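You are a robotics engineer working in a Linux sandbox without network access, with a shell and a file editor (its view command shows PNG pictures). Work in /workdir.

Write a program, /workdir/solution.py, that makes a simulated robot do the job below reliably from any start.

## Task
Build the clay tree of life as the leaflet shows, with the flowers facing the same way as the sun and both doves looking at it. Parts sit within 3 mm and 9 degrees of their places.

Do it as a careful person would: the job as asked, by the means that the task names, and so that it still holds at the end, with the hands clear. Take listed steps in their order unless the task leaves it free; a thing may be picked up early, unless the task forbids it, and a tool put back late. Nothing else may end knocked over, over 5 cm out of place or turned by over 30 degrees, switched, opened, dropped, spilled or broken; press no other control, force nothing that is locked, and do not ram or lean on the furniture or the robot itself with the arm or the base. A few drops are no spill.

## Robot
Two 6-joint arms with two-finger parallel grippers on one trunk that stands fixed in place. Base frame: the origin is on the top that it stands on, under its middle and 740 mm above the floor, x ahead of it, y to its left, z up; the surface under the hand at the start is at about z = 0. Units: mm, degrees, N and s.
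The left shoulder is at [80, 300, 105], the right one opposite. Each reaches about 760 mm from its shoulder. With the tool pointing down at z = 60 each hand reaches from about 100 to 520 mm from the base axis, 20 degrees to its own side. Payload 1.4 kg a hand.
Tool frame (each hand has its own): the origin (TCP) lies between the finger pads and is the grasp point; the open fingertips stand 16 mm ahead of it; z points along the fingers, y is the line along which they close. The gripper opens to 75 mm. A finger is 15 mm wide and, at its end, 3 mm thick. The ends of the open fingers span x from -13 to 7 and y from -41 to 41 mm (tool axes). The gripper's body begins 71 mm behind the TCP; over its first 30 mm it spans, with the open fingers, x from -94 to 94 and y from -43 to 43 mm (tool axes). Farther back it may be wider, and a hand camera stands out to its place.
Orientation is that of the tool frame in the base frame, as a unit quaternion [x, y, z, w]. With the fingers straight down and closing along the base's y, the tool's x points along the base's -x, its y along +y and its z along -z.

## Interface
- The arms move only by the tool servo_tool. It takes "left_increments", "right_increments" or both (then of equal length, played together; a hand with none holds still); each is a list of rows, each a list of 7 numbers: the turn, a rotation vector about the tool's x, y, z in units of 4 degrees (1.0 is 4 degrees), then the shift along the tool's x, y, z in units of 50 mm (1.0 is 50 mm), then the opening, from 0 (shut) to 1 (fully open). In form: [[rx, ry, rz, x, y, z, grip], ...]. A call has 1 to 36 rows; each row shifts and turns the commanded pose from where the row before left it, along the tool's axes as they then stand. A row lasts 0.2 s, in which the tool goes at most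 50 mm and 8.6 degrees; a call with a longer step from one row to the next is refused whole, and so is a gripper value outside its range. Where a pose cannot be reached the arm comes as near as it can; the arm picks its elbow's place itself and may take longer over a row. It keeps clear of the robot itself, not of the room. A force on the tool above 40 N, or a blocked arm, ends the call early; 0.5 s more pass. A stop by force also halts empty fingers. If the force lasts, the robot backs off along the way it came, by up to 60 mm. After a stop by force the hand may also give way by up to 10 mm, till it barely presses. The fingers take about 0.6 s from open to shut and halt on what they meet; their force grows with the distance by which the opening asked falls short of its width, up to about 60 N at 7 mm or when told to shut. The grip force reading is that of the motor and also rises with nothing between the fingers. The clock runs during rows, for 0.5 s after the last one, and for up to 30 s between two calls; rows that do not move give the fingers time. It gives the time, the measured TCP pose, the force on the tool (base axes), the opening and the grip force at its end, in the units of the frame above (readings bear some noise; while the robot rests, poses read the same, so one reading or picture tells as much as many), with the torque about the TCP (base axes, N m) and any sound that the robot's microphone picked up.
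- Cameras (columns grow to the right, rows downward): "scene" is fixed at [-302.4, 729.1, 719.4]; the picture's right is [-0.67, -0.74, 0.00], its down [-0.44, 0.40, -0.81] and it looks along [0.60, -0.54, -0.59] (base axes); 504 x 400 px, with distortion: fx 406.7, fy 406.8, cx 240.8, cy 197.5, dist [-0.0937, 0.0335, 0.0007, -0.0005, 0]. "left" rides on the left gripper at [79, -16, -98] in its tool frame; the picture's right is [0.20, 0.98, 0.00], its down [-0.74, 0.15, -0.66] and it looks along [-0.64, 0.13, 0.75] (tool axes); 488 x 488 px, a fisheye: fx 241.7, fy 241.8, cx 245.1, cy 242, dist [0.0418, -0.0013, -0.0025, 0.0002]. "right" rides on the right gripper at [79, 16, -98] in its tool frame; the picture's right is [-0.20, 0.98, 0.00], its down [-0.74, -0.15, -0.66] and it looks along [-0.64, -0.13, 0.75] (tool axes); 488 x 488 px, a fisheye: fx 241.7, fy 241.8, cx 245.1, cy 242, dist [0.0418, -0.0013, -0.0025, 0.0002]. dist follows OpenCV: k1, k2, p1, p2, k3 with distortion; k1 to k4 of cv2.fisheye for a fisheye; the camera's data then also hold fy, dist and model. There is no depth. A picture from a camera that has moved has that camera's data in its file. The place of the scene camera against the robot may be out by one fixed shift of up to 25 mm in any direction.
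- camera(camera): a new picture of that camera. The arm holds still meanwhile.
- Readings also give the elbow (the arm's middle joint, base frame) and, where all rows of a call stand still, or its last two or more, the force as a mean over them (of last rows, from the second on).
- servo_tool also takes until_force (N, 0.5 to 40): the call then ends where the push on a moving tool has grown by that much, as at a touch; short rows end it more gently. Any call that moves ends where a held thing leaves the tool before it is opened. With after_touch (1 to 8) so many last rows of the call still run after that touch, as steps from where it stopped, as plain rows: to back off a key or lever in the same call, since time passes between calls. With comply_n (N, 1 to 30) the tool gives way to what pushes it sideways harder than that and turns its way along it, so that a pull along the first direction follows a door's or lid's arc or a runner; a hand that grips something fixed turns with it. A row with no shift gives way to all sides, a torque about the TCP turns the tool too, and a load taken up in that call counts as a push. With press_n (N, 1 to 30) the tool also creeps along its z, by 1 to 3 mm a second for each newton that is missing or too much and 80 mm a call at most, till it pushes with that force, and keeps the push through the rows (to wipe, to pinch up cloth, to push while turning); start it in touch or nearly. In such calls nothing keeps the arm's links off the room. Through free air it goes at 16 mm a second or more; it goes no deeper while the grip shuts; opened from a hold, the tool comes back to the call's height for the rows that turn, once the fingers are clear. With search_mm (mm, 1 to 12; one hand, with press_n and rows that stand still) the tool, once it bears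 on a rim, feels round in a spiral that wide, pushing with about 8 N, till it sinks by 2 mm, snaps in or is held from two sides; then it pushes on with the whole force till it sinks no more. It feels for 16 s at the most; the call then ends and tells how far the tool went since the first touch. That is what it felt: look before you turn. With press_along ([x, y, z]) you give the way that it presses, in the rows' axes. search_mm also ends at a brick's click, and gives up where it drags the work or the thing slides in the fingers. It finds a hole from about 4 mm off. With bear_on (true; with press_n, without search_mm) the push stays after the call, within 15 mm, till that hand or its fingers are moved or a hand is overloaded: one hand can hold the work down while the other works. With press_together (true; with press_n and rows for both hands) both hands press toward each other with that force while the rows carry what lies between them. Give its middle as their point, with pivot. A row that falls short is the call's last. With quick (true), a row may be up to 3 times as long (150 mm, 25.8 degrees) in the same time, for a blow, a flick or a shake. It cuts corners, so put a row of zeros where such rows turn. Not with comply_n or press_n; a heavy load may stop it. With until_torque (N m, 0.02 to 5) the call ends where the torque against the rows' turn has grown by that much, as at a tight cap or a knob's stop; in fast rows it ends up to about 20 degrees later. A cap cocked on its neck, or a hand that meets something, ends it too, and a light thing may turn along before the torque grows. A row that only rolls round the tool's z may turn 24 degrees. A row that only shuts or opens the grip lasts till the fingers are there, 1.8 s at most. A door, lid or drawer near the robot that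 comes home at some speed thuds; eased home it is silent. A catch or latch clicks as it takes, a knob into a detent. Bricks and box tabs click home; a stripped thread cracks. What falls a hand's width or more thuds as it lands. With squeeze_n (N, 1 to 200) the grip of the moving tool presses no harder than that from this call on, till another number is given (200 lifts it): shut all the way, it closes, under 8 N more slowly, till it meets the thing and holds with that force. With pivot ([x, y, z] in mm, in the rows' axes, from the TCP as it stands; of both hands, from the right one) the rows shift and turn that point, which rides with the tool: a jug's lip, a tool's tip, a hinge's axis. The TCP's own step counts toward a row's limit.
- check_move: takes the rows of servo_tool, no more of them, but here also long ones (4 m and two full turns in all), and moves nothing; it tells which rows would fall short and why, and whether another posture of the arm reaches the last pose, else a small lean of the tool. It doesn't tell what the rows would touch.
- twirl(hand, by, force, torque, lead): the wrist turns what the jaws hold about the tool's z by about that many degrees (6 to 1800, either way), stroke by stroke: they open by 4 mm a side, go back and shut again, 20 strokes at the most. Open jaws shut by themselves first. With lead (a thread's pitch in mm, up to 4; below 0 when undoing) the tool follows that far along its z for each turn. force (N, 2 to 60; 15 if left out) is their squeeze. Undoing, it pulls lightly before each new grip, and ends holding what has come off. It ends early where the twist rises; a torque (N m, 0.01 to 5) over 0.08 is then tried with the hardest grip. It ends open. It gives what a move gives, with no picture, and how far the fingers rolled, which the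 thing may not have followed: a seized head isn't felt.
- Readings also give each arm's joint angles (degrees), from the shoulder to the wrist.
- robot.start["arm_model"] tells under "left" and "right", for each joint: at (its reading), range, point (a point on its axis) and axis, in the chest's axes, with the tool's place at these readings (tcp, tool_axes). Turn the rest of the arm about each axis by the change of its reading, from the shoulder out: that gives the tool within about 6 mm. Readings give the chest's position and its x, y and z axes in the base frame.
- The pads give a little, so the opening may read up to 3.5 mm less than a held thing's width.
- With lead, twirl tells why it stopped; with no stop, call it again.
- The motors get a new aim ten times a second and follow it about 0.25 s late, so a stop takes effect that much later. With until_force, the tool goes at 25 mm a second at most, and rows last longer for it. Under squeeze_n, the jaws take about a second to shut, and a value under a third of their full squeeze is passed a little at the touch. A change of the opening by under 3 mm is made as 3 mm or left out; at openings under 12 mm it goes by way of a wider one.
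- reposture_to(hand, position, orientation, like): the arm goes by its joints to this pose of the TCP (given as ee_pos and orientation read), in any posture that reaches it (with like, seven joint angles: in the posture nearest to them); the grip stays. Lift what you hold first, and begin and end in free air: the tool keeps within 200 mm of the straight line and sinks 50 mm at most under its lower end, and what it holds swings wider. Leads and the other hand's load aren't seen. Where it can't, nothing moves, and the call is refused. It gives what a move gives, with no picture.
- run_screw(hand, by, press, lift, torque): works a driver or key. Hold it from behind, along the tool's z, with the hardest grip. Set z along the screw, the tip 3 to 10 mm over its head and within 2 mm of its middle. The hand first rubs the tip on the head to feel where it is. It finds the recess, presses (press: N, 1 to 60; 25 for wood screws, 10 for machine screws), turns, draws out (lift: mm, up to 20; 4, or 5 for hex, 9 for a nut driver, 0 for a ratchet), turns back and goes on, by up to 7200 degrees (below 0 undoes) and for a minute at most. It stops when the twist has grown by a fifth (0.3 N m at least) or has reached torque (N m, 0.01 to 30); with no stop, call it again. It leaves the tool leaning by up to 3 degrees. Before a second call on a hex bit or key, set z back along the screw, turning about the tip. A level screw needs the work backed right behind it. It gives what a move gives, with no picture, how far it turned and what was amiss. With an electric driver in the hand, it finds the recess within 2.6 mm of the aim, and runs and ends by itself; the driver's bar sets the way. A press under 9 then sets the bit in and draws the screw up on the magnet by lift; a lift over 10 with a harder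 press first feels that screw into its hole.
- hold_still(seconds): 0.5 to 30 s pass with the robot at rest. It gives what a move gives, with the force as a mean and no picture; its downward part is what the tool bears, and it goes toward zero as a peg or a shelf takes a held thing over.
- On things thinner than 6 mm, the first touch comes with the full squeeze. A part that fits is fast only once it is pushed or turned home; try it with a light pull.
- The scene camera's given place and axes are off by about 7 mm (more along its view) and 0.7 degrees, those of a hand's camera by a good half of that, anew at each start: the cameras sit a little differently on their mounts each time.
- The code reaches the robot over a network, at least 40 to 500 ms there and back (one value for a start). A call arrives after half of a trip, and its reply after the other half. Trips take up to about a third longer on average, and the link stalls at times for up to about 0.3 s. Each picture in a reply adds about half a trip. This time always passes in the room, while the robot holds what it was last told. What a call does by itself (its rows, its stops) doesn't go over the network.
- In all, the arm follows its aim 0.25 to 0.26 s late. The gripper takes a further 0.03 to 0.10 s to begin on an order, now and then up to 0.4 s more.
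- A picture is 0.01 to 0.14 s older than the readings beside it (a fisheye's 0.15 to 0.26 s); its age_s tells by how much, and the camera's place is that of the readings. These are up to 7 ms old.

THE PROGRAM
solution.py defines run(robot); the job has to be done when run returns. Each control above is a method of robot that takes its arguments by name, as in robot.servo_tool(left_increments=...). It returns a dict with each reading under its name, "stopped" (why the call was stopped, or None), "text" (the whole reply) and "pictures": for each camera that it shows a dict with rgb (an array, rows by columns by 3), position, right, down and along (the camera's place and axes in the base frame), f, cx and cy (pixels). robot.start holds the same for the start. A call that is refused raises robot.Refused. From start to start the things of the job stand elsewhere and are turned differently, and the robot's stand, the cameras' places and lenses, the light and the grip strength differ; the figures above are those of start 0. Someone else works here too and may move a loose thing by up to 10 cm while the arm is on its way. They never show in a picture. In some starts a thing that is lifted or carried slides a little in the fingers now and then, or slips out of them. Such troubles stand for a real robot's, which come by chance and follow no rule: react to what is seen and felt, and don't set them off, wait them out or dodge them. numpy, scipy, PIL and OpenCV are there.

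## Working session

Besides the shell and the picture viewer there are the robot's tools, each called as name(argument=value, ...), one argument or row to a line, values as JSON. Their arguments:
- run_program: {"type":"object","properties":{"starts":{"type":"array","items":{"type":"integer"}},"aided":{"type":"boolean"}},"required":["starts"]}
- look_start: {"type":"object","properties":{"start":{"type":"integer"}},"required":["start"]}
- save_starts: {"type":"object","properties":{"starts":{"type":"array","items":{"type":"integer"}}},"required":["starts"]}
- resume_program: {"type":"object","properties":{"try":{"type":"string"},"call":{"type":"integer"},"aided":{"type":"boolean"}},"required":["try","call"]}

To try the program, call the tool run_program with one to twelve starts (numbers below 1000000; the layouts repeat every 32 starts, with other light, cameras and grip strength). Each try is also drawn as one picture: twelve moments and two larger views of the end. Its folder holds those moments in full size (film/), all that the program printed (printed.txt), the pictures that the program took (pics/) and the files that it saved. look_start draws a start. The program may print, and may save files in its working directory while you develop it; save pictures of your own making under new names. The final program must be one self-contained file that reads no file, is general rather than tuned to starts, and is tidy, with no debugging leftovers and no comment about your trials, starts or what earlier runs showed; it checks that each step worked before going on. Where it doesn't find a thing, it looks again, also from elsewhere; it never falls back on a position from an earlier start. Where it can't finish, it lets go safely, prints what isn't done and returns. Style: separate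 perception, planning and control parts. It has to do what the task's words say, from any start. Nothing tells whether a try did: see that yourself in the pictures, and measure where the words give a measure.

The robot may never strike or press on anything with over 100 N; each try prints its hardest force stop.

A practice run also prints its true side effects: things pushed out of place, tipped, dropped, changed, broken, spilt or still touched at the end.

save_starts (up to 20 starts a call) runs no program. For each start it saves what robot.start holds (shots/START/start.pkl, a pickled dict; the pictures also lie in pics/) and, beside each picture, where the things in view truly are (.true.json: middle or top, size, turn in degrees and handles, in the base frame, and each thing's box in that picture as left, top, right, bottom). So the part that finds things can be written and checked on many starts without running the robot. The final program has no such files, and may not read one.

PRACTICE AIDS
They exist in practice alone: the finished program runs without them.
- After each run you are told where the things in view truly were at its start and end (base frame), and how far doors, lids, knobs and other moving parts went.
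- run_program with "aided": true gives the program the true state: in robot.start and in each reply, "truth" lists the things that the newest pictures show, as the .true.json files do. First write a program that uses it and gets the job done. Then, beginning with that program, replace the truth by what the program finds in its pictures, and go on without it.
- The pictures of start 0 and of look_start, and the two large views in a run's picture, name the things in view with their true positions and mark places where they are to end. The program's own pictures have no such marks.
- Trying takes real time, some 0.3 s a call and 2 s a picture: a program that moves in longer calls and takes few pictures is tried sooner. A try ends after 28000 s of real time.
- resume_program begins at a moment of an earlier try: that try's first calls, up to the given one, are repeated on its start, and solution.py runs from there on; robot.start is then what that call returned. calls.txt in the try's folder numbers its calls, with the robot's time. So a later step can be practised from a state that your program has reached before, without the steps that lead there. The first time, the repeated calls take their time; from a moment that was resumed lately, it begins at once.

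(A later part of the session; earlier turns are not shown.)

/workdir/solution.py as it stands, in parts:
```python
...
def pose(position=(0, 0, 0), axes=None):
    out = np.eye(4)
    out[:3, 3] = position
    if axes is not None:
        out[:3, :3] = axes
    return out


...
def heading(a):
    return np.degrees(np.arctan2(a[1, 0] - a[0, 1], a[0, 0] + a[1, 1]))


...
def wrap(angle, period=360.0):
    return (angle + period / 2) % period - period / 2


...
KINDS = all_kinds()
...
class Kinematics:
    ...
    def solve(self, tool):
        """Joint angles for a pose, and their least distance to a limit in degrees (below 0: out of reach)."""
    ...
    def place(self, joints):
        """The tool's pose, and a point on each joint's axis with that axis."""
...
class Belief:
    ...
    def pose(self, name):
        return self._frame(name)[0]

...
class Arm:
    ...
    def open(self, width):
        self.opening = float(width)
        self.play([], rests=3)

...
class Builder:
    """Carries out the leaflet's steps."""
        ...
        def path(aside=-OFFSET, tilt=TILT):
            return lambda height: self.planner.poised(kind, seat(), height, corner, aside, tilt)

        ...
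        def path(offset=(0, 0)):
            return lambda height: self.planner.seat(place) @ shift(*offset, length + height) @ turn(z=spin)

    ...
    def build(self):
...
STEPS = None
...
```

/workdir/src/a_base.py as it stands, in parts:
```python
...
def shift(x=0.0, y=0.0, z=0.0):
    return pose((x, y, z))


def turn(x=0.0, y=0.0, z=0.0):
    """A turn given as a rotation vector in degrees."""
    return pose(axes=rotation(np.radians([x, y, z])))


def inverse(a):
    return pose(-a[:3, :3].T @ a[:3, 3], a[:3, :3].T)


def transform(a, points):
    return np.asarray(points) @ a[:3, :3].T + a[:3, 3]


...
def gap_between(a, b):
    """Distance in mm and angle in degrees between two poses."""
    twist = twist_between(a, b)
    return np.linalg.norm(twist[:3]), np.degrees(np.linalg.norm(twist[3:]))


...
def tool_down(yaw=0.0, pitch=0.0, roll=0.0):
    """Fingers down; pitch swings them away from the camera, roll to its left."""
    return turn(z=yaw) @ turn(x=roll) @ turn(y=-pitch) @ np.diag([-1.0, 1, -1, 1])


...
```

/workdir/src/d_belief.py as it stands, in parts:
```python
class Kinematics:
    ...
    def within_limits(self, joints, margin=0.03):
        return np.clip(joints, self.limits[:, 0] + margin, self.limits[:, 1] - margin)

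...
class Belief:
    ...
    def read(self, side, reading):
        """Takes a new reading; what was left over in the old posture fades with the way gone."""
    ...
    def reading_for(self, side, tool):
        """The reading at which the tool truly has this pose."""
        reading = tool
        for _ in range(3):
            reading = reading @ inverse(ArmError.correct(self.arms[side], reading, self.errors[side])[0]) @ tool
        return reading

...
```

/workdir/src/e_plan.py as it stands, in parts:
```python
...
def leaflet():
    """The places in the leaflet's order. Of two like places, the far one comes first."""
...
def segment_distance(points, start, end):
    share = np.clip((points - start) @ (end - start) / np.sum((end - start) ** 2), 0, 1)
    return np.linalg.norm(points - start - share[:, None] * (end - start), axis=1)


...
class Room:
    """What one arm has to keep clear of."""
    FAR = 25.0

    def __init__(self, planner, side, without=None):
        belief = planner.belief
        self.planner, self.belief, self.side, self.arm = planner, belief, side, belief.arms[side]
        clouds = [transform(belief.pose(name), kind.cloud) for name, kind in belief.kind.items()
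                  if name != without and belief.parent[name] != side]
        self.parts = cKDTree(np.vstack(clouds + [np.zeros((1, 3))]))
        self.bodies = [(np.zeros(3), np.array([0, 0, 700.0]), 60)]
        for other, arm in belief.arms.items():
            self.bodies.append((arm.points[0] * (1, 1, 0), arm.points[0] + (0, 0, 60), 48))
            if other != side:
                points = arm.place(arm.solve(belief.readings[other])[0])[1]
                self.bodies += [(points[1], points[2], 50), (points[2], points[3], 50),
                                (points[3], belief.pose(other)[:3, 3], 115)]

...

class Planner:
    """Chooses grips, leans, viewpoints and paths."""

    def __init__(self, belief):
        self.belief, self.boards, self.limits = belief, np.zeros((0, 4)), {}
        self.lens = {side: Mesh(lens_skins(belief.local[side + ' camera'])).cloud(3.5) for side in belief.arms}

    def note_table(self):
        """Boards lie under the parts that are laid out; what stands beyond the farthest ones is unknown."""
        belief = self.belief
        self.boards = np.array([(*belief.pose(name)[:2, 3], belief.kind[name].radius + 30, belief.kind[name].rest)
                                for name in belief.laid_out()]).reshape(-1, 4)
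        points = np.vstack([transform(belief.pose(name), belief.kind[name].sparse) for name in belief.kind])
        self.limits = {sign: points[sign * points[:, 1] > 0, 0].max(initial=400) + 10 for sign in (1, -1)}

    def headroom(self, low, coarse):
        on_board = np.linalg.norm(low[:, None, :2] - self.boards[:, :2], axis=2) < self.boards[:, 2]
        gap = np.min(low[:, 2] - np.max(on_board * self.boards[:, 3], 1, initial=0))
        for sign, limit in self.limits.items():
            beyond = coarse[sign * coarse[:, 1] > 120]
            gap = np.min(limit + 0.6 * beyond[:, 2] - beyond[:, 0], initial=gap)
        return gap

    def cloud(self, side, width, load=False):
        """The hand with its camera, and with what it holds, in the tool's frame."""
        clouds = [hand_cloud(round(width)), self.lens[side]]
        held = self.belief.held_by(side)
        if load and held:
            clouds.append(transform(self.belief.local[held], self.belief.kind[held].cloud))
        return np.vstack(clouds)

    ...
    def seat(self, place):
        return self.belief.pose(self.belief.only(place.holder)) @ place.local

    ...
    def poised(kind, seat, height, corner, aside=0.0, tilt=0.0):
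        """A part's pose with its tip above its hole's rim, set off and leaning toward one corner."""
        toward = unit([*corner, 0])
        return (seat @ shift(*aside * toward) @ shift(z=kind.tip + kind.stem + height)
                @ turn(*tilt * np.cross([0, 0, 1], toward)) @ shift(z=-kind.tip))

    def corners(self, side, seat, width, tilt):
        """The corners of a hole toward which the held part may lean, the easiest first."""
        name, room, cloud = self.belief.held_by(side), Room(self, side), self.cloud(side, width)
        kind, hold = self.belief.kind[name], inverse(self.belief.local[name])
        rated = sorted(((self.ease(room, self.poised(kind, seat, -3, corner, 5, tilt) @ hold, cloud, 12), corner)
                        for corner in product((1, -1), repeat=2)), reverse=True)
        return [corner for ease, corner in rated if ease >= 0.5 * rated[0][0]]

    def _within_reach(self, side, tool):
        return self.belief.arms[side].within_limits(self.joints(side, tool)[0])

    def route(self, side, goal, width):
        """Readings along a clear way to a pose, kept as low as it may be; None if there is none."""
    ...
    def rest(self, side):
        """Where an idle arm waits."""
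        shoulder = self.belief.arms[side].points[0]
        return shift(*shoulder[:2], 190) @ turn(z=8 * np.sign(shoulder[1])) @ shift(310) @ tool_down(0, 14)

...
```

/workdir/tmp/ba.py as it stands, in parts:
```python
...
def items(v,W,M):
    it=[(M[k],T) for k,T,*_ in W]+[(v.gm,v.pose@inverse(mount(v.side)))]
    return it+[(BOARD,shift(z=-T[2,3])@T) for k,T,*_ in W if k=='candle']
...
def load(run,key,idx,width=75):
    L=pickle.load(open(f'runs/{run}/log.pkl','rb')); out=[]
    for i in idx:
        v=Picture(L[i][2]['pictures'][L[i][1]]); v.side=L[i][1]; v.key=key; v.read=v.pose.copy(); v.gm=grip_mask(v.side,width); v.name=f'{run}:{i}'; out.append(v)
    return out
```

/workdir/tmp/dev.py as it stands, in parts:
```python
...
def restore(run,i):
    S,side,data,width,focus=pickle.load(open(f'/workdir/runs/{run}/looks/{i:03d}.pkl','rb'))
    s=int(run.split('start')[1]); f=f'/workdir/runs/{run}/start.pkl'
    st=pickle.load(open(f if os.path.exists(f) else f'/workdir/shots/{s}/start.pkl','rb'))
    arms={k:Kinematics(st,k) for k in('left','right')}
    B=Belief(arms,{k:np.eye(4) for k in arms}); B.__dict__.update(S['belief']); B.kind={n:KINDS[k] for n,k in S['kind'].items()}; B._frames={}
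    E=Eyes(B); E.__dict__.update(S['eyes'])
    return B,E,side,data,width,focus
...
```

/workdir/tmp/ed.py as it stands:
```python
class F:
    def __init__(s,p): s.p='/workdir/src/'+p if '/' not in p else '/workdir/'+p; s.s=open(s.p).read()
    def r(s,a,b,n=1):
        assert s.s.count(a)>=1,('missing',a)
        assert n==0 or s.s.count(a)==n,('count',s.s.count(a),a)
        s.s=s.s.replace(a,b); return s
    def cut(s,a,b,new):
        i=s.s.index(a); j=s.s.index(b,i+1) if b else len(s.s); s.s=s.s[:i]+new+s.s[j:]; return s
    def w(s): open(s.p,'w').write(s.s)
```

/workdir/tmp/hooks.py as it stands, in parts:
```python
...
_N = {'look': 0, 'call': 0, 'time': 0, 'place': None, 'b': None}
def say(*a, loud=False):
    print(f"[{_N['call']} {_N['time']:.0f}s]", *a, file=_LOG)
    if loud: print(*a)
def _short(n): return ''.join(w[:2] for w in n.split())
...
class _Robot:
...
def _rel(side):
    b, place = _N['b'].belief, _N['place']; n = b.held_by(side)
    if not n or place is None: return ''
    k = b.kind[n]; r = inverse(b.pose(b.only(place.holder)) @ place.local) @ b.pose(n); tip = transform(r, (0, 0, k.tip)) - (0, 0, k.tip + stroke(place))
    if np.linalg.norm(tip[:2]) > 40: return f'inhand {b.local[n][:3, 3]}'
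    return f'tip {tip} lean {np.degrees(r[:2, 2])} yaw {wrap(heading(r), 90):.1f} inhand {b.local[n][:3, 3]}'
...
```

```bash
cd /workdir; cat tmp/dev.py | head -40; cat > tmp/e1.py <<'E'
import sys; sys.path.insert(0,'/workdir/tmp')
from ed import F
F('e_plan.py').r('''    """What one arm has to keep clear of."""''','''    """What one arm has to keep clear of; if it is `alone`, the other arm is taken to be at rest."""''').r("def __init__(self, planner, side, without=None):","def __init__(self, planner, side, without=None, alone=False):").r("""                points = arm.place(arm.solve(belief.readings[other])[0])[1]
""","""                tool = planner.rest(other) if alone else belief.pose(other)
                points = arm.place(arm.solve(tool)[0])[1]
""").r("(points[3], belief.pose(other)[:3, 3], 115)","(points[3], tool[:3, 3], 115)").r("Room(self, side, name) for name","Room(self, side, name, True) for name").w()
f=F('tmp/hooks.py')
f.r("""    b = _N['b'] = Builder(_Robot(robot)); t0 = time.time()
    pickle.dump(robot.start, open('start.pkl', 'wb')); _N['steps'] = [p.local.tobytes()+p.kind.encode() for p in leaflet()]
    if STEPS is not None:
        all_steps = leaflet(); globals()['leaflet'] = lambda: [all_steps[k] for k in STEPS]
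""","""    t0 = time.time(); rb = _Robot(robot); steps = STEPS
    _N['steps'] = [p.local.tobytes()+p.kind.encode() for p in leaflet()]
    if RESUME:
        import base64, zlib
        first, (state, step), _N['call'] = pickle.loads(zlib.decompress(base64.b64decode(RESUME)))
        now = rb.start; rb.start = first
    b = _N['b'] = Builder(rb)
    pickle.dump(rb.start, open('start.pkl', 'wb'))
    if RESUME:
        vars(b.belief).update(state['belief']); b.belief.kind = {n: KINDS[k] for n, k in state['kind'].items()}; b.belief._frames = {}
        vars(b.eyes).update(state['eyes']); vars(b.planner).update(state['planner'])
        for s, a in b.arms.items(): a.opening = state['arms'][s]; a.reading = a.command = b.belief.readings[s]; a.width = now.get(s+'_grip_width', a.opening)
        b.survey = lambda: None; steps = steps or range(step, len(_N['steps']))
    if steps is not None:
        all_steps = leaflet(); globals()['leaflet'] = lambda: [all_steps[k] for k in steps]
""")
f.r("""    say('   ', s[0], len(poses), arm.belief.pose(s)[:3, 3], 'lag', arm.command[:3, 3]-arm.reading[:3, 3], 'F', np.array(r[s+'_ft_force']), 'w', arm.width, _rel(s))""",
"""    say('  ', s[0], *([] if 'tip' in _rel(s) and len(poses) == 1 else [len(poses), _v(arm.belief.pose(s)[:3, 3])]), 'lag', _v(arm.command[:3, 3]-arm.reading[:3, 3]), 'F', _v(r[s+'_ft_force'], 0), 'w', arm.width, _rel(s).split('inhand')[0])""")
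f.r("def _short(n)","def _v(a, d=1): return ','.join(f'{x:.{d}f}' for x in a)\ndef _short(n)")
f.r("""return f'inhand {b.local[n][:3, 3]}'""","""return f'inhand {_v(b.local[n][:3, 3])}'""")
f.r("""f'tip {tip} lean {np.degrees(r[:2, 2])} yaw {wrap(heading(r), 90):.1f} inhand {b.local[n][:3, 3]}'""","""f'tip {_v(tip)} lean {_v(np.degrees(r[:2, 2]))} yaw {wrap(heading(r), 90):.1f} inhand {_v(b.local[n][:3, 3])}'""")
f.r("""print(f"[{_N['call']} {_N['time']:.0f}s]", *a, file=_LOG)""","""print(_N['call'], *a, file=_LOG)""")
f.r("say('FILL', place.kind, place.local[:3, 3])","say('FILL', place.kind, place.local[:3, 3], 'time', _N['time'])")
f.w()
E
python tmp/e1.py; cat > build.sh <<'E'
#!/bin/bash
# build.sh [STEPS|final|None] [RUN CALL]
cd /workdir
cat src/*.py > solution.py
if [ "$1" != final ]; then echo "STEPS = ${1:-None}" >> solution.py
python - "$2" "$3" >> solution.py <<'P'
import sys,pickle,zlib,base64
r,c=sys.argv[1:]
if r:
    print('RESUME =',repr(base64.b64encode(zlib.compress(pickle.dumps((pickle.load(open(f'runs/{r}/start.pkl','rb')),pickle.load(open(f'runs/{r}/state_{c}.pkl','rb')),int(c)))))))
else: print('RESUME = None')
P
cat tmp/hooks.py >> solution.py; fi
python -m py_compile solution.py && wc -l solution.py
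E
ls runs/015_start2; head -3 runs/015_start2/calls.txt | cut -c1-200;  sed -n 104,108p runs/015_start2/calls.txt | cut -c1-200; ./build.sh None 015_start2 106
```

```text
import sys,pickle,time,json,glob,os
for f in sorted(glob.glob('/workdir/src/*.py')): exec(compile(open(f).read(),f,'exec'))
np.set_printoptions(precision=2,suppress=True,linewidth=170)
def rd(r,s): return pose(r[s+'_ee_pos'],Rotation.from_quat(r[s+'_orientation']).as_matrix())
def overlay(eyes,sc=2,gam=0.8):
    names,d=eyes.draw(eyes.belief); p=eyes.picture
    im=cv2.resize((255*(p.rgb[:,:,::-1]/255)**gam).astype(np.uint8),None,fx=sc,fy=sc,interpolation=cv2.INTER_CUBIC)
    for i,n in enumerate(names):
        c=d.contour(i,1.5 if sc>2 else 2.5)
        for q in p.pixels(transform(d.local[i],c.points)): cv2.circle(im,tuple(np.int32(((q+.5)*sc-.5)*16)),10 if sc<4 else 16,(0,255,0) if n in eyes.fits else (255,0,255),-1,cv2.LINE_AA,4)
    return im[::-1,::-1]
def grid(ims,c,f='/workdir/tmp/o.png'):
    while len(ims)%c: ims.append(ims[0]*0)
    cv2.imwrite(f,np.vstack([np.hstack(ims[i:i+c]) for i in range(0,len(ims),c)]))
def short(n): return ''.join(w[:2] for w in n.split())
def restore(run,i):
    S,side,data,width,focus=pickle.load(open(f'/workdir/runs/{run}/looks/{i:03d}.pkl','rb'))
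    s=int(run.split('start')[1]); f=f'/workdir/runs/{run}/start.pkl'
    st=pickle.load(open(f if os.path.exists(f) else f'/workdir/shots/{s}/start.pkl','rb'))
    arms={k:Kinematics(st,k) for k in('left','right')}
    B=Belief(arms,{k:np.eye(4) for k in arms}); B.__dict__.update(S['belief']); B.kind={n:KINDS[k] for n,k in S['kind'].items()}; B._frames={}
    E=Eyes(B); E.__dict__.update(S['eyes'])
    return B,E,side,data,width,focus
def zoom(E,point,r=30,sc=8,raw=False):
    p=E.picture; names,d=E.draw(E.belief); c=np.int32(p.project(np.array(point,float))); c=np.clip(c,r,487-r)
    im=cv2.resize((255*(p.rgb[c[1]-r:c[1]+r,c[0]-r:c[0]+r,::-1]/255)**.8).astype(np.uint8),None,fx=sc,fy=sc,interpolation=cv2.INTER_CUBIC)
    if not raw:
      for i,n in enumerate(names):
        ct=d.contour(i,1.0); px=p.pixels(transform(d.local[i],ct.points))
        if not len(px): continue
        off,sure,_=match_contour(p,ct,px,2)
        for q,o,w in zip(px,off,sure): cv2.circle(im,tuple(np.int32(((q-c+r+.5)*sc-.5)*16)),18,(0,255,0) if abs(o)<.9 and w>.3 else (0,0,255) if w>.3 else (0,0,0),-1,cv2.LINE_AA,4)
    return im[::-1,::-1].copy()
calls.txt
film
film.png
log.txt
looks
pics
printed.txt
solution.py
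start.pkl
state_106.pkl
state_144.pkl
state_56.pkl
1 3.7 s servo_tool
2 7.8 s servo_tool
3 9.6 s servo_tool
104 304.4 s servo_tool
105 306.7 s servo_tool
106 307.0 s camera
107 318.7 s servo_tool
108 318.9 s camera
1846 solution.py
```

resume_program(
  try="015_start2",
  call=106,
)

```text
start 2: the program ran to its end; ended at 447 s after 63 calls; force stops 0; side effects: tree apple1 is still touched; picture: runs/016_start2/film.png
truly, at the start (base frame, mm): green bough middle [365.0, 369.0, 32.0], turned -91.0 degrees; teal bough middle [224.0, 301.0, 26.0], turned -91.0 degrees; sun crown middle [171.0, 444.0, 48.0], turned -91.0 degrees; orange bead middle [247.0, 485.0, 25.0], turned -91.0 degrees; orange bead middle [246.0, 413.0, 25.0], turned -91.0 degrees; candle middle [374.0, -179.0, 44.0], turned -91.0 degrees; candle middle [372.0, -323.0, 44.0], turned -91.0 degrees; pink flower middle [310.0, -322.0, 34.0], turned -91.0 degrees; pink flower middle [188.0, -176.0, 34.0], turned -91.0 degrees; red clay apple middle [312.0, -178.0, 31.0], turned -91.0 degrees; red clay apple middle [186.0, -319.0, 31.0], turned -91.0 degrees; yellow flower middle [249.0, -249.0, 34.0], turned -91.0 degrees; yellow flower middle [250.0, -177.0, 34.0], turned -91.0 degrees; blue flower middle [187.0, -247.0, 34.0], turned -91.0 degrees; blue flower middle [311.0, -250.0, 34.0], turned -91.0 degrees; white dove middle [373.0, -251.0, 32.0], turned -91.0 degrees
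truly, at the end (base frame, mm): green bough middle [220.0, 90.0, 57.0], turned -91.0 degrees; teal bough middle [224.0, 301.0, 26.0], turned -91.0 degrees; sun crown middle [171.0, 444.0, 48.0], turned -91.0 degrees; orange bead middle [247.0, 485.0, 25.0], turned -91.0 degrees; orange bead middle [246.0, 413.0, 25.0], turned -91.0 degrees; candle middle [374.0, -179.0, 44.0], turned -91.0 degrees; candle middle [372.0, -323.0, 44.0], turned -91.0 degrees; pink flower middle [310.0, -322.0, 34.0], turned -91.0 degrees; pink flower middle [188.0, -176.0, 34.0], turned -91.0 degrees; red clay apple middle [282.0, 89.0, 76.0], turned -91.0 degrees; red clay apple middle [192.0, 193.0, 174.0], turned -2.0 degrees; yellow flower middle [249.0, -249.0, 34.0], turned -91.0 degrees; yellow flower middle [250.0, -177.0, 34.0], turned -91.0 degrees; blue flower middle [187.0, -248.0, 34.0], turned -91.0 degrees; blue flower middle [311.0, -250.0, 34.0], turned -91.0 degrees; white dove middle [373.0, -251.0, 32.0], turned -91.0 degrees
TROUBLE in plug the arm was stopped
Stopped, since the arm was stopped. Not done: apple, pink flower, pink flower, candle, candle, bead, teal bough, yellow flower, yellow flower, blue flower, blue flower, bead, crown, dove, dove
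calls 169 looks 13 real 91 cpu 28
```

```bash
cd /workdir; cut -c1-260 runs/016_start2/log.txt
```

```text
106 FILL apple [62.1  0.  32.3] time 0
106 PLAN apple 1 right [ 0  0 19] yaw 15 pitch 20 spin 0 score -0.98
107    l 25 368.1,342.8,191.6 lag -1.2,0.5,-1.8 F 0,-0,-0 w 34.3 
107 pick
108    r 19 296.5,-182.1,85.8 lag -1.9,0.8,0.2 F 1,-0,2 w 43.9 
109 look 1 right absent [] ri:70/80 yefl2:63/90 yefl1:71/95 ap1:92/93 blfl1:64/79 pifl1:73/84 do2:84/78 ca2:85/100 ca1:96/100 fo1:59/90 do1:78/71 
110    r 1 294.4,-180.0,66.1 lag 0.4,-1.6,-0.1 F 1,-0,0 w 43.9 
111    r 1 295.4,-181.8,66.0 lag -0.6,0.3,-0.0 F 0,0,-1 w 43.9 
112 look 2 right absent [] ri:83/85 yefl2:56/94 yefl1:72/92 ap1:96/93 blfl1:63/81 pifl1:71/87 do2:82/82 ca2:82/98 ca1:90/100 
113    r 1 294.7,-181.7,46.3 lag 0.1,-0.1,-0.4 F 0,1,0 w 43.9 
114 look 3 right absent [] ri:87/88 yefl2:52/97 yefl1:65/91 ap1:94/91 blfl1:66/82 pifl1:68/86 ca2:93/100 do2:82/79 ca1:94/100 
115    r 0 295.2,-181.2,45.9 lag -0.4,-0.6,0.0 F -2,-0,0 w 27.3 
116    r 1 295.2,-182.2,76.0 lag -0.1,0.8,1.8 F 0,-0,-1 w 27.3 
117 look 4 right absent [] ri:87/91 ap1:92/94 yefl2:56/95 yefl1:69/95 blfl1:62/85 pifl1:75/88 do2:88/83 ca1:85/100 do1:97/86 ca2:73/100 fo1:52/85 inhand 4.2,-0.2,24.0
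117 plug
118    r 25 271.1,84.8,132.1 lag -0.9,-0.3,-2.4 F -0,-0,-1 w 27.3 tip -0.0,1.4,27.3 lean 4.6,-5.1 yaw 0.2 
119 look 5 right absent [] ri:88/94 ap1:95/94 fo1:76/73 grbo1:92/96 tebo1:83/90 ca2:95/100 tip 0.4,1.0,27.2 lean 4.1,-4.9 yaw 0.2 inhand 3.9,-0.3,24.2
119 line_up
120    r lag 0.8,2.2,1.7 F 0,2,0 w 27.3 tip -2.1,-1.1,3.9 lean 5.0,-4.4 yaw -0.3 
121    r lag 0.0,-0.9,-0.9 F 0,2,-0 w 27.3 tip -1.5,2.5,6.3 lean 5.0,-5.1 yaw 0.1 
122    r lag -0.2,0.8,0.8 F 2,2,-0 w 27.3 tip -1.4,0.7,4.7 lean 5.2,-5.0 yaw 0.0 
123    r lag 0.3,0.5,0.8 F 1,1,-0 w 27.3 tip -1.9,0.9,4.7 lean 5.2,-5.0 yaw 0.1 
124 look 6 right absent [] ri:97/96 ap1:92/94 fo1:80/74 grbo1:92/95 tebo1:80/90 ca2:94/100 tip -2.8,1.1,4.2 lean 5.6,-4.9 yaw 0.2 inhand 4.0,-0.3,24.2
125    r lag -0.0,-0.5,-1.2 F 2,2,0 w 27.3 tip -1.2,1.9,6.7 lean 4.8,-4.9 yaw -0.2 
126    r lag 0.0,-0.2,0.1 F 1,2,1 w 27.3 tip -1.2,1.5,5.5 lean 4.7,-4.8 yaw -0.2 
127 look 7 right absent [] ri:96/95 ap1:91/95 fo1:80/75 grbo1:92/98 tebo1:84/91 ca2:94/100 tip -0.2,1.0,5.6 lean 4.6,-4.9 yaw -0.2 inhand 3.9,-0.3,24.3
128    r lag -1.0,-0.4,-1.3 F -0,-2,-1 w 27.3 tip -0.4,2.2,6.7 lean 4.8,-5.4 yaw -0.1 
129    r lag -0.2,-0.8,-1.1 F -0,-3,-1 w 27.3 tip -1.4,2.5,6.6 lean 5.0,-5.3 yaw 0.1 
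130    r lag 0.4,-0.9,0.3 F -1,-1,1 w 27.3 tip -1.8,2.2,5.3 lean 4.9,-4.8 yaw 0.1 
131    r lag 0.3,0.3,1.3 F 1,2,0 w 27.3 tip -1.8,1.0,4.3 lean 5.0,-4.7 yaw 0.1 
132 look 8 right absent [] ri:96/95 ap1:89/95 fo1:80/72 grbo1:92/95 tebo1:80/91 ca2:82/100 tip -2.1,0.8,4.3 lean 5.1,-4.6 yaw 0.2 inhand 3.9,-0.3,24.3
132 lower
133    r lag 0.8,1.2,1.6 F 1,2,2 w 27.3 tip -2.3,-0.1,1.1 lean 5.1,-4.5 yaw -0.0 
134    r lag -0.2,0.3,-1.1 F 1,2,1 w 27.3 tip -1.1,1.3,1.1 lean 4.8,-5.1 yaw 0.1 
135    r lag 0.3,-0.1,-1.5 F 1,2,1 w 27.3 tip -1.6,1.8,0.3 lean 4.8,-5.2 yaw 0.1 
136    r lag -0.3,-1.3,-2.7 F -0,-1,-0 w 27.3 tip -1.7,-0.2,-0.1 lean 4.7,-4.8 yaw -0.1 
137    r lag -0.7,-1.7,-2.2 F 1,2,2 w 27.3 tip 0.5,-1.5,-1.0 lean 4.7,-4.8 yaw -0.4 
138    r lag -1.0,-2.0,-2.6 F -0,1,2 w 27.3 tip 0.8,-1.3,-1.5 lean 4.6,-4.9 yaw -0.4 
139    r lag -0.3,-2.9,-2.3 F 1,1,0 w 27.3 tip 1.9,-2.2,-2.2 lean 4.7,-4.8 yaw -0.5 
140    r lag -0.4,-2.8,-3.0 F 0,2,0 w 27.3 tip 1.9,-2.3,-2.3 lean 4.7,-4.8 yaw -0.5 
141    r lag 1.0,-2.0,-2.0 F 1,3,0 w 27.3 tip 2.1,-4.9,-3.3 lean 5.1,-4.7 yaw -0.4 
142    r lag -0.0,-0.8,-3.4 F -1,-3,-2 w 27.3 tip 0.4,-3.6,-2.7 lean 3.1,-2.4 yaw 0.1 
143    r lag -0.3,-1.0,-3.3 F -1,-2,-1 w 27.3 tip -0.6,-0.3,-1.4 lean 0.0,-0.1 yaw 0.1 
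143 push_home
144    r lag -1.9,-2.0,-3.2 F 1,-1,1 w 27.3 tip 0.2,-0.6,-2.0 lean -0.1,-0.1 yaw 0.0 
145    r lag -2.1,-2.0,-3.5 F 1,1,2 w 27.3 tip 0.4,-0.6,-2.3 lean -0.1,-0.1 yaw 0.0 
146    r lag -2.6,-3.0,-2.8 F -0,-1,-1 w 27.3 tip -0.1,-1.3,-5.0 lean 0.1,0.4 yaw 0.0 
147    r lag -3.2,-2.6,-3.5 F 1,0,0 w 27.3 tip 0.4,-1.8,-7.0 lean 0.2,0.5 yaw -0.1 
148    r lag -3.1,-2.5,-3.7 F 2,1,-0 w 27.3 tip 0.3,-1.9,-8.8 lean 0.2,0.5 yaw -0.1 
149    r lag -3.5,-2.5,-3.6 F 1,1,0 w 27.3 tip 0.7,-1.9,-10.7 lean 0.2,0.5 yaw -0.1 
150    r lag -3.3,-2.4,-2.9 F 2,3,2 w 27.3 tip 0.5,-2.1,-13.3 lean 0.2,0.5 yaw -0.1 
151    r lag -3.7,-2.5,-4.3 F 1,2,4 w 27.3 tip 0.9,-1.9,-14.6 lean 0.1,0.4 yaw -0.1 
152    r lag -3.6,-2.5,-5.2 F 1,2,6 w 27.3 tip 0.8,-1.8,-14.9 lean 0.0,0.2 yaw -0.1 
153    r lag -1.5,0.4,-1.4 F 0,3,2 w 27.3 tip 1.4,-0.6,-14.0 lean -0.3,-0.3 yaw -0.1 
153 release
154    r 0 268.1,87.3,92.2 lag -0.6,-0.9,-2.9 F 0,-1,0 w 44.2 tip 0.6,0.8,-12.6 lean -0.4,-0.4 yaw 0.2 
155    r 1 268.3,88.5,122.7 lag -0.3,-0.7,-0.4 F -0,-2,-2 w 44.2 
156 look 9 right absent [] ri:97/94 fo1:76/80 grbo1:92/97 tebo1:78/94 ap1:79/97 ca2:96/100 
156 PLACED apple 1 [0.1 0.1 0.3] [-0.2  0.3 -0.1] holder [ 0.   0.  -0.7]
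156 FILL apple [-62.1   0.   32.3] time 402.2
156 PLAN apple 2 right [ 0  0 19] yaw 45 pitch 10 spin 90 score -1.06
156 pick
158    r 41 162.8,-323.7,87.5 lag 5.1,1.3,-1.0 F 1,0,-0 w 44.2 
159 look 10 right absent [] ri:84/92 fo1:82/87 ap2:86/97 grbo1:71/79 blfl2:74/90 yefl1:77/90 blfl1:72/78 pifl2:78/92 do1:85/90 do2:91/78 ca2:46/100 
160    r 1 169.0,-321.7,65.5 lag -1.0,-0.9,1.1 F 1,1,0 w 44.2 
161    r 1 169.0,-321.7,66.4 lag -1.0,-0.8,0.0 F 1,-1,0 w 44.2 
162 look 11 right absent [] ri:84/95 fo1:64/81 ap2:93/97 grbo1:74/81 blfl2:75/88 yefl1:73/88 blfl1:71/80 pifl2:76/92 do1:86/87 do2:75/81 
163    r 1 168.0,-321.8,47.0 lag 0.0,-0.7,-0.5 F 1,-0,0 w 44.2 
164 look 12 right absent [] ri:84/92 ap2:94/95 fo1:50/70 grbo1:60/71 yefl1:68/91 pifl2:78/91 blfl2:72/82 blfl1:68/81 do1:93/85 
165    r 0 167.9,-322.1,46.5 lag 0.0,-0.2,0.1 F -0,0,-0 w 27.3 
166    r 1 167.6,-323.3,76.8 lag 0.0,1.1,1.6 F -0,1,-1 w 27.3 
167 look 13 right absent [] ri:81/94 ap2:90/97 fo1:75/80 grbo1:71/79 blfl2:77/89 pifl2:76/94 blfl1:79/85 do1:90/97 yefl1:79/95 pifl1:59/88 yefl2:73/76 inhand 1.3,-0.2,24.3
167 plug
169 REPLY None ['right hand out of reach, approached as far as the arm can: row 14 (row 14: the arm would meet the other arm; short by 14.0 mm and 2.0 degrees)', "right joints allow a turn about the tool's z of: [0.0, -60.0]"]
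169    r 65 185.3,186.9,189.9 lag 0.0,0.0,0.0 F -1,-3,-1 w 27.3 
169 TROUBLE in plug the arm was stopped
```

View /workdir/runs/016_start2/film.png

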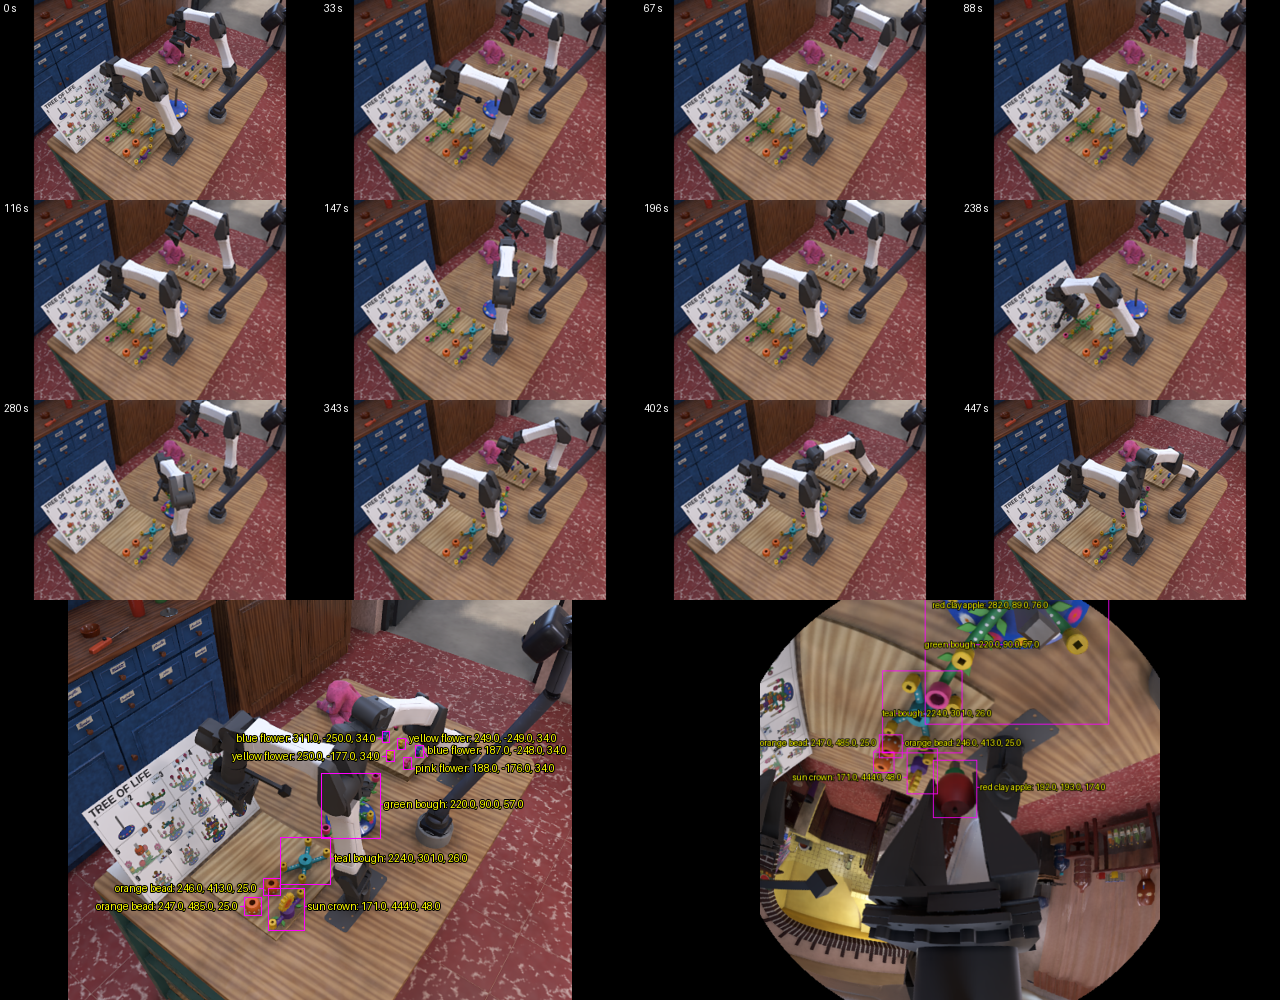

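```bash
cd /workdir; cat > tmp/t5.py <<'E'
exec(open('tmp/dev.py').read())
B,E,side,data,w,f=restore('016_start2',13)
P=Planner(B); P.note_table()
st=pickle.load(open('runs/016_start2/state_156.pkl','rb'))[0]; P.limits=st['planner']['limits']; P.boards=st['planner']['boards']
pl=leaflet()[2]; seat=P.seat(pl)@turn(z=90); k=KINDS['apple']
c=P.corners('right',seat,27.3,7); print(c)
goal=P.poised(k,seat,25,c[0],-2,7)@inverse(B.local['apple 2'])
t=time.time(); r=P.route('right',goal,27.3); print(time.time()-t)
L=B.arms['left']; pts=L.place(L.solve(B.readings['left'])[0])[1]; print(pts)
A=B.arms['right']
for i,x in enumerate(r):
    if i%2==0 or i>46:
        seg=transform(x,[(0,0,16),(0,0,-40),(-44,0,-84),(-44,0,-150),(79,16,-98)])
        print(i,x[:3,3].round(),np.degrees(A.solve(x)[0]).round(),segment_distance(seg,pts[1],pts[2]).round(),segment_distance(seg,pts[0]*(1,1,0),pts[1]).round())
E
python tmp/t5.py; grep -rn "would meet\|meet the" runs/*/log.txt runs/*/printed.txt | cut -c1-250 | head
```

```text
[(1, -1)]
1.486274242401123
[[ 59.9  300.    64.  ]
 [ 79.66 303.09 104.9 ]
 [113.3  308.41 366.7 ]
 [353.25 346.13 434.63]
 [410.3  355.06 373.78]
 [381.96 349.9  329.24]]
0 [ 186. -325.   89.] [ -6. -36. 136.  70.  83. -48.] [636. 640. 620. 625. 681.] [636. 641. 625. 641. 683.]
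2 [ 190. -325.  110.] [ -6. -35. 131.  74.  83. -48.] [637. 641. 621. 626. 682.] [637. 642. 628. 646. 685.]
4 [ 192. -325.  130.] [ -6. -34. 126.  77.  83. -48.] [637. 641. 621. 626. 682.] [637. 645. 632. 652. 688.]
6 [ 194. -325.  150.] [ -6. -33. 121.  81.  83. -48.] [638. 642. 621. 626. 683.] [638. 647. 636. 658. 691.]
8 [ 194. -325.  170.] [ -6. -32. 116.  84.  83. -48.] [637. 642. 621. 626. 683.] [640. 650. 641. 663. 695.]
10 [ 203. -321.  185.] [ -4. -30. 111.  86.  82. -48.] [634. 639. 617. 622. 682.] [638. 650. 641. 666. 697.]
12 [ 222. -309.  196.] [  0. -26. 107.  86.  82. -49.] [627. 632. 609. 615. 679.] [632. 645. 637. 663. 697.]
14 [ 240. -296.  206.] [  4. -22. 103.  86.  82. -49.] [617. 622. 598. 605. 674.] [624. 639. 631. 659. 695.]
16 [ 258. -279.  215.] [  8. -18.  98.  86.  81. -49.] [605. 611. 586. 593. 666.] [614. 631. 623. 653. 690.]
18 [ 274. -260.  222.] [ 13. -14.  94.  86.  81. -50.] [591. 598. 572. 580. 656.] [602. 621. 613. 645. 683.]
20 [ 289. -238.  229.] [ 17. -10.  89.  86.  81. -50.] [575. 582. 555. 565. 644.] [588. 608. 601. 635. 673.]
22 [ 301. -214.  234.] [ 21.  -6.  85.  86.  81. -50.] [557. 565. 537. 548. 629.] [572. 593. 587. 622. 662.]
24 [ 312. -188.  238.] [ 25.  -2.  80.  86.  80. -51.] [536. 545. 516. 528. 613.] [554. 576. 571. 608. 648.]
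26 [ 320. -160.  241.] [ 29.   1.  76.  86.  80. -51.] [514. 523. 494. 507. 594.] [533. 557. 552. 591. 631.]
28 [ 325. -130.  242.] [ 33.   5.  71.  86.  80. -51.] [489. 499. 469. 484. 572.] [510. 536. 532. 573. 612.]
30 [327. -99. 243.] [ 38.   9.  67.  86.  79. -52.] [462. 473. 443. 459. 549.] [485. 512. 509. 552. 591.]
32 [325. -67. 242.] [ 42.  13.  62.  86.  79. -52.] [434. 445. 415. 432. 524.] [458. 486. 485. 530. 568.]
34 [320. -35. 240.] [ 46.  17.  58.  86.  79. -53.] [404. 416. 386. 404. 497.] [428. 459. 459. 506. 542.]
36 [312.  -2. 237.] [ 50.  21.  53.  86.  79. -53.] [372. 384. 355. 374. 469.] [397. 429. 431. 480. 514.]
38 [300.  30. 233.] [ 54.  25.  49.  86.  78. -53.] [338. 352. 322. 342. 439.] [364. 398. 402. 453. 485.]
40 [284.  62. 227.] [ 58.  29.  44.  86.  78. -54.] [303. 318. 289. 310. 407.] [329. 365. 371. 425. 454.]
42 [264.  92. 221.] [ 62.  33.  40.  86.  78. -54.] [267. 283. 255. 277. 375.] [293. 331. 340. 396. 421.]
44 [241. 121. 214.] [ 67.  37.  35.  86.  77. -54.] [230. 248. 221. 244. 341.] [256. 295. 308. 367. 387.]
46 [214. 148. 205.] [ 71.  40.  31.  86.  77. -55.] [193. 212. 187. 213. 308.] [217. 260. 276. 338. 352.]
47 [200. 160. 201.] [ 73.  42.  29.  86.  77. -55.] [175. 195. 171. 197. 291.] [198. 242. 261. 323. 334.]
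48 [184. 172. 196.] [ 75.  44.  26.  86.  77. -55.] [156. 177. 155. 183. 274.] [179. 224. 246. 309. 317.]
49 [168. 183. 191.] [ 77.  46.  24.  86.  77. -55.] [138. 160. 141. 169. 257.] [160. 206. 232. 296. 299.]
50 [167. 177. 186.] [ 77.  45.  27.  86.  77. -55.] [143. 164. 143. 170. 260.] [161. 206. 229. 293. 300.]
51 [166. 171. 180.] [ 77.  45.  29.  86.  77. -55.] [148. 168. 146. 171. 264.] [163. 206. 227. 290. 301.]
52 [164. 165. 175.] [ 77.  44.  32.  86.  77. -55.] [153. 172. 149. 173. 267.] [165. 207. 224. 287. 303.]
53 [163. 159. 169.] [ 77.  43.  35.  86.  77. -55.] [159. 177. 153. 175. 271.] [168. 207. 223. 284. 305.]
54 [161. 152. 164.] [ 77.  42.  37.  86.  77. -55.] [164. 181. 156. 177. 275.] [172. 209. 221. 282. 307.]
55 [159. 145. 159.] [ 77.  41.  40.  86.  77. -55.] [171. 186. 160. 179. 279.] [176. 211. 220. 279. 309.]
56 [157. 138. 153.] [ 77.  40.  42.  86.  77. -55.] [177. 192. 164. 182. 283.] [181. 213. 220. 277. 312.]
57 [156. 130. 148.] [ 77.  39.  45.  86.  77. -55.] [184. 197. 169. 184. 288.] [187. 216. 219. 275. 314.]
58 [154. 122. 143.] [ 77.  39.  47.  86.  77. -55.] [191. 203. 173. 187. 293.] [193. 219. 219. 273. 317.]
59 [152. 114. 138.] [ 77.  38.  50.  86.  77. -55.] [198. 209. 178. 191. 298.] [200. 223. 220. 272. 321.]
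60 [150. 106. 134.] [ 77.  37.  53.  86.  77. -55.] [206. 215. 184. 194. 303.] [207. 227. 221. 271. 324.]
runs/016_start2/log.txt:74:169 REPLY None ['right hand out of reach, approached as far as the arm can: row 14 (row 14: the arm would meet the other arm; short by 14.0 mm and 2.0 degrees)', "right joints allow a turn about the tool's z of: [0.0, -60.0
runs/008_start1/printed.txt:7:right hand out of reach, approached as far as the arm can: row 1 (row 1: the arm would meet the other arm; short by 6.0 mm and 0.0 degrees)
runs/008_start1/printed.txt:14:right hand out of reach, approached as far as the arm can: row 1 (row 1: the arm would meet the other arm; short by 29.0 mm and 1.0 degrees)
runs/008_start1/printed.txt:23:right hand out of reach, approached as far as the arm can: row 4 (row 4: the arm would meet the other arm; short by 9.0 mm and 5.0 degrees)
runs/008_start1/printed.txt:30:right hand out of reach, approached as far as the arm can: row 1 (row 1: the arm would meet the other arm; short by 31.0 mm and 6.0 degrees)
runs/008_start1/printed.txt:37:right hand out of reach, approached as far as the arm can: row 1 (row 1: the arm would meet the other arm; short by 32.0 mm and 5.0 degrees)
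runs/008_start1/printed.txt:50:right hand out of reach, approached as far as the arm can: row 3 (row 3: the arm would meet the other arm; short by 7.0 mm and 1.0 degrees)
runs/008_start1/printed.txt:88:right hand out of reach, approached as far as the arm can: row 8 (row 8: the arm would meet the other arm; short by 5.0 mm and 2.0 degrees)
runs/008_start1/printed.txt:95:right hand out of reach, approached as far as the arm can: row 1 (row 1: the arm would meet the other arm; short by 26.0 mm and 3.0 degrees)
runs/008_start1/printed.txt:102:right hand out of reach, approached as far as the arm can: row 1 (row 1: the arm would meet the other arm; short by 10.0 mm and 7.0 degrees)
```

```bash
cd /workdir; cat > tmp/e1.py <<'E'
import sys; sys.path.insert(0,'/workdir/tmp')
from ed import F
f=F('e_plan.py')
f.cut("        self.bodies = [(np.zeros(3)","class Planner:",'''        self.bodies, self.links = [(np.zeros(3), np.array([0, 0, 700.0]), 60)], []
        for other, arm in belief.arms.items():
            self.bodies.append((arm.points[0] * (1, 1, 0), arm.points[0] + (0, 0, 60), 48))
            if other != side:
                tool = planner.rest(other) if alone else belief.pose(other)
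                points = arm.place(arm.solve(tool)[0])[1]
                self.links = list(zip(points[:4], [*points[1:4], tool[:3, 3]]))

    def clearance(self, tool, joints, cloud):
        """The least distance from the arm, and from a cloud that rides on its tool, to anything else."""
        points, coarse = transform(tool, cloud), transform(tool, cloud[::4])
        links = self.arm.place(joints)[1]
        forearm = np.vstack([np.linspace(links[2], links[3], 8), np.linspace(links[3], links[5], 4)])
        spine = np.vstack([forearm, np.linspace(links[5], transform(tool, (0, 0, 16)), 5)])
        gaps = [self.parts.query(points, distance_upper_bound=self.FAR)[0].min(),
                self.parts.query(forearm, distance_upper_bound=self.FAR + 42)[0].min() - 42,
                self.planner.headroom(points[points[:, 2] < 60] if points[:, 2].min() < 60 else coarse, coarse),
                segment_distance(coarse, links[1], links[2]).min() - 36]
        for start, end, radius in self.bodies:
            gaps += [segment_distance(coarse, start, end).min() - radius,
                     segment_distance(forearm, start, end).min() - radius - 42]
        for start, end in self.links:
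            gaps += [segment_distance(coarse, start, end).min() - 60,
                     segment_distance(spine, start, end).min() - self.ARMS_APART]
        return min(self.FAR, *gaps)


''')
f.r("    FAR = 25.0\n","    FAR, ARMS_APART = 25.0, 138.0\n")
f.r('''        return self.belief.arms[side].within_limits(self.joints(side, tool)[0])
''','''        """Joint angles that bring the tool's point to its place, with the tool leaning if it has to."""
        arm, reading = self.belief.arms[side], self.belief.reading_for(side, tool)
        joints = arm.within_limits(arm.solve(reading)[0])
        for _ in range(8):
            reached = arm.place(joints)[0]
            if gap_between(reached, reading)[0] < 2:
                break
            joints = arm.within_limits(arm.solve(pose(reading[:3, 3], reached[:3, :3]))[0])
        return joints
''')
f.r("return shift(*shoulder[:2], 190) @ turn(z=8 * np.sign(shoulder[1])) @ shift(310) @ tool_down(0, 14)","return shift(*shoulder[:2], 200) @ turn(z=35 * np.sign(shoulder[1])) @ shift(340) @ tool_down(0, 18)")
f.w()
E
python tmp/e1.py; cat > tmp/t5.py <<'E'
exec(open('tmp/dev.py').read())
B,E,side,data,w,f=restore('016_start2',13)
P=Planner(B); P.note_table()
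st=pickle.load(open('runs/016_start2/state_156.pkl','rb'))[0]; P.limits=st['planner']['limits']; P.boards=st['planner']['boards']
B.read('left',B.reading_for('left',P.rest('left'))); print(P.joints('left',P.rest('left')))
pl=leaflet()[2]; seat=P.seat(pl)@turn(z=90); k=KINDS['apple']
c=P.corners('right',seat,27.3,7); print(c)
goal=P.poised(k,seat,25,c[0],-2,7)@inverse(B.local['apple 2'])
t=time.time(); r=P.route('right',goal,27.3); print(time.time()-t)
A=B.arms['right']
for i,x in enumerate(r):
    if i%3==0: print(i,x[:3,3].round(),np.degrees(A.solve(x)[0]).round())
E
python tmp/t5.py; cat tmp/t2.py
```

```text
(array([-0.63,  0.18,  1.32,  1.3 ,  1.55,  0.02]), np.float64(13.67416783040904))
[(1, -1)]
1.5008974075317383
0 [ 185. -325.   90.] [ -6. -37. 136.  70.  82. -48.]
3 [ 189. -325.  124.] [ -6. -36. 128.  76.  83. -48.]
6 [ 188. -325.  157.] [ -6. -36. 121.  82.  83. -48.]
9 [ 192. -320.  181.] [ -4. -34. 114.  86.  82. -48.]
12 [ 214. -303.  188.] [  2. -30. 111.  84.  82. -49.]
15 [ 233. -283.  193.] [  8. -26. 108.  83.  81. -49.]
18 [ 250. -258.  198.] [ 15. -22. 105.  81.  81. -50.]
21 [ 264. -229.  201.] [ 21. -19. 102.  80.  81. -50.]
24 [ 274. -196.  203.] [ 27. -15.  99.  78.  80. -51.]
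27 [ 279. -161.  204.] [ 33. -11.  96.  77.  80. -51.]
30 [ 279. -123.  204.] [ 40.  -7.  93.  75.  79. -52.]
33 [273. -84. 203.] [ 46.  -3.  90.  74.  79. -53.]
36 [261. -44. 201.] [ 52.   1.  87.  72.  78. -53.]
39 [243.  -4. 198.] [ 58.   5.  84.  70.  78. -54.]
42 [218.  34. 193.] [ 65.   8.  81.  69.  78. -54.]
45 [187.  70. 187.] [ 71.  12.  78.  67.  77. -55.]
48 [150. 102. 180.] [ 77.  16.  75.  66.  77. -55.]
51 [150. 105. 165.] [ 77.  23.  68.  73.  77. -55.]
54 [150. 105. 149.] [ 77.  29.  61.  79.  77. -55.]
57 [149. 104. 134.] [ 77.  36.  54.  86.  77. -55.]
exec(open('tmp/dev.py').read())
def truth_belief(s):
    st=pickle.load(open(f'shots/{s}/start.pkl','rb')); T=json.load(open(f'shots/{s}/pics/000_left.true.json'))['things']
    arms={k:Kinematics(st,k) for k in('left','right')}; mounts={k:inverse(rd(st,k))@camera_pose(st['pictures'][k]) for k in arms}
    B=Belief(arms,mounts)
    for k in arms: B.read(k,rd(st,k))
    nm={'sun crown':'crown','orange bead':'bead','red clay apple':'apple','white dove':'dove'}; cnt={}
    def add(k,x,y,yaw):
        cnt[k]=cnt.get(k,0)+1; B.put(f'{k} {cnt[k]}',KINDS[k],None,shift(x,y,KINDS[k].rest)@turn(z=yaw if KINDS[k].period else 0),spread(1,1))
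    for t in T: add(nm.get(t['name'],t['name']),*t['centre'][:2],t['yaw']+90)
    if cnt['dove']<2:
        a=[B.pose(n) for n in ('yellow flower 1','yellow flower 2')]; a.sort(key=lambda p:p[1,3]); p=a[0]@shift(0,-72); add('dove',p[0,3],p[1,3],heading(p))
    f={7:(265,115),19:(265,140)}.get(s,(220,90)); add('foot',*f,0)
    return B
if __name__=='__main__':
  for s in eval(sys.argv[1]):
    B=truth_belief(s); P=Planner(B); P.note_table(); print('start',s)
    for pl in leaflet():
        t=time.time(); plan=P.choose(pl,B.laid_out(KINDS[pl.kind]))
        if plan is None: print(pl.kind,pl.local[:3,3],'NONE'); name=B.laid_out(KINDS[pl.kind])[0]
        else:
            name=plan.name; h=plan.hold
            print(pl.kind,pl.local[:2,3],plan.side,B.pose(name)[:2,3].round(),'yaw %.0f pitch %.0f'%(np.degrees(np.arctan2(-h[0,1],h[1,1])),np.degrees(np.arcsin(-h[2,0]))),'spin',plan.spin,np.round(plan.grip.point[:2]),'score %.2f  %.1fs'%(plan.score,time.time()-t))
        B.put(name,None,B.only(pl.holder),pl.local,spread(1,1))
```

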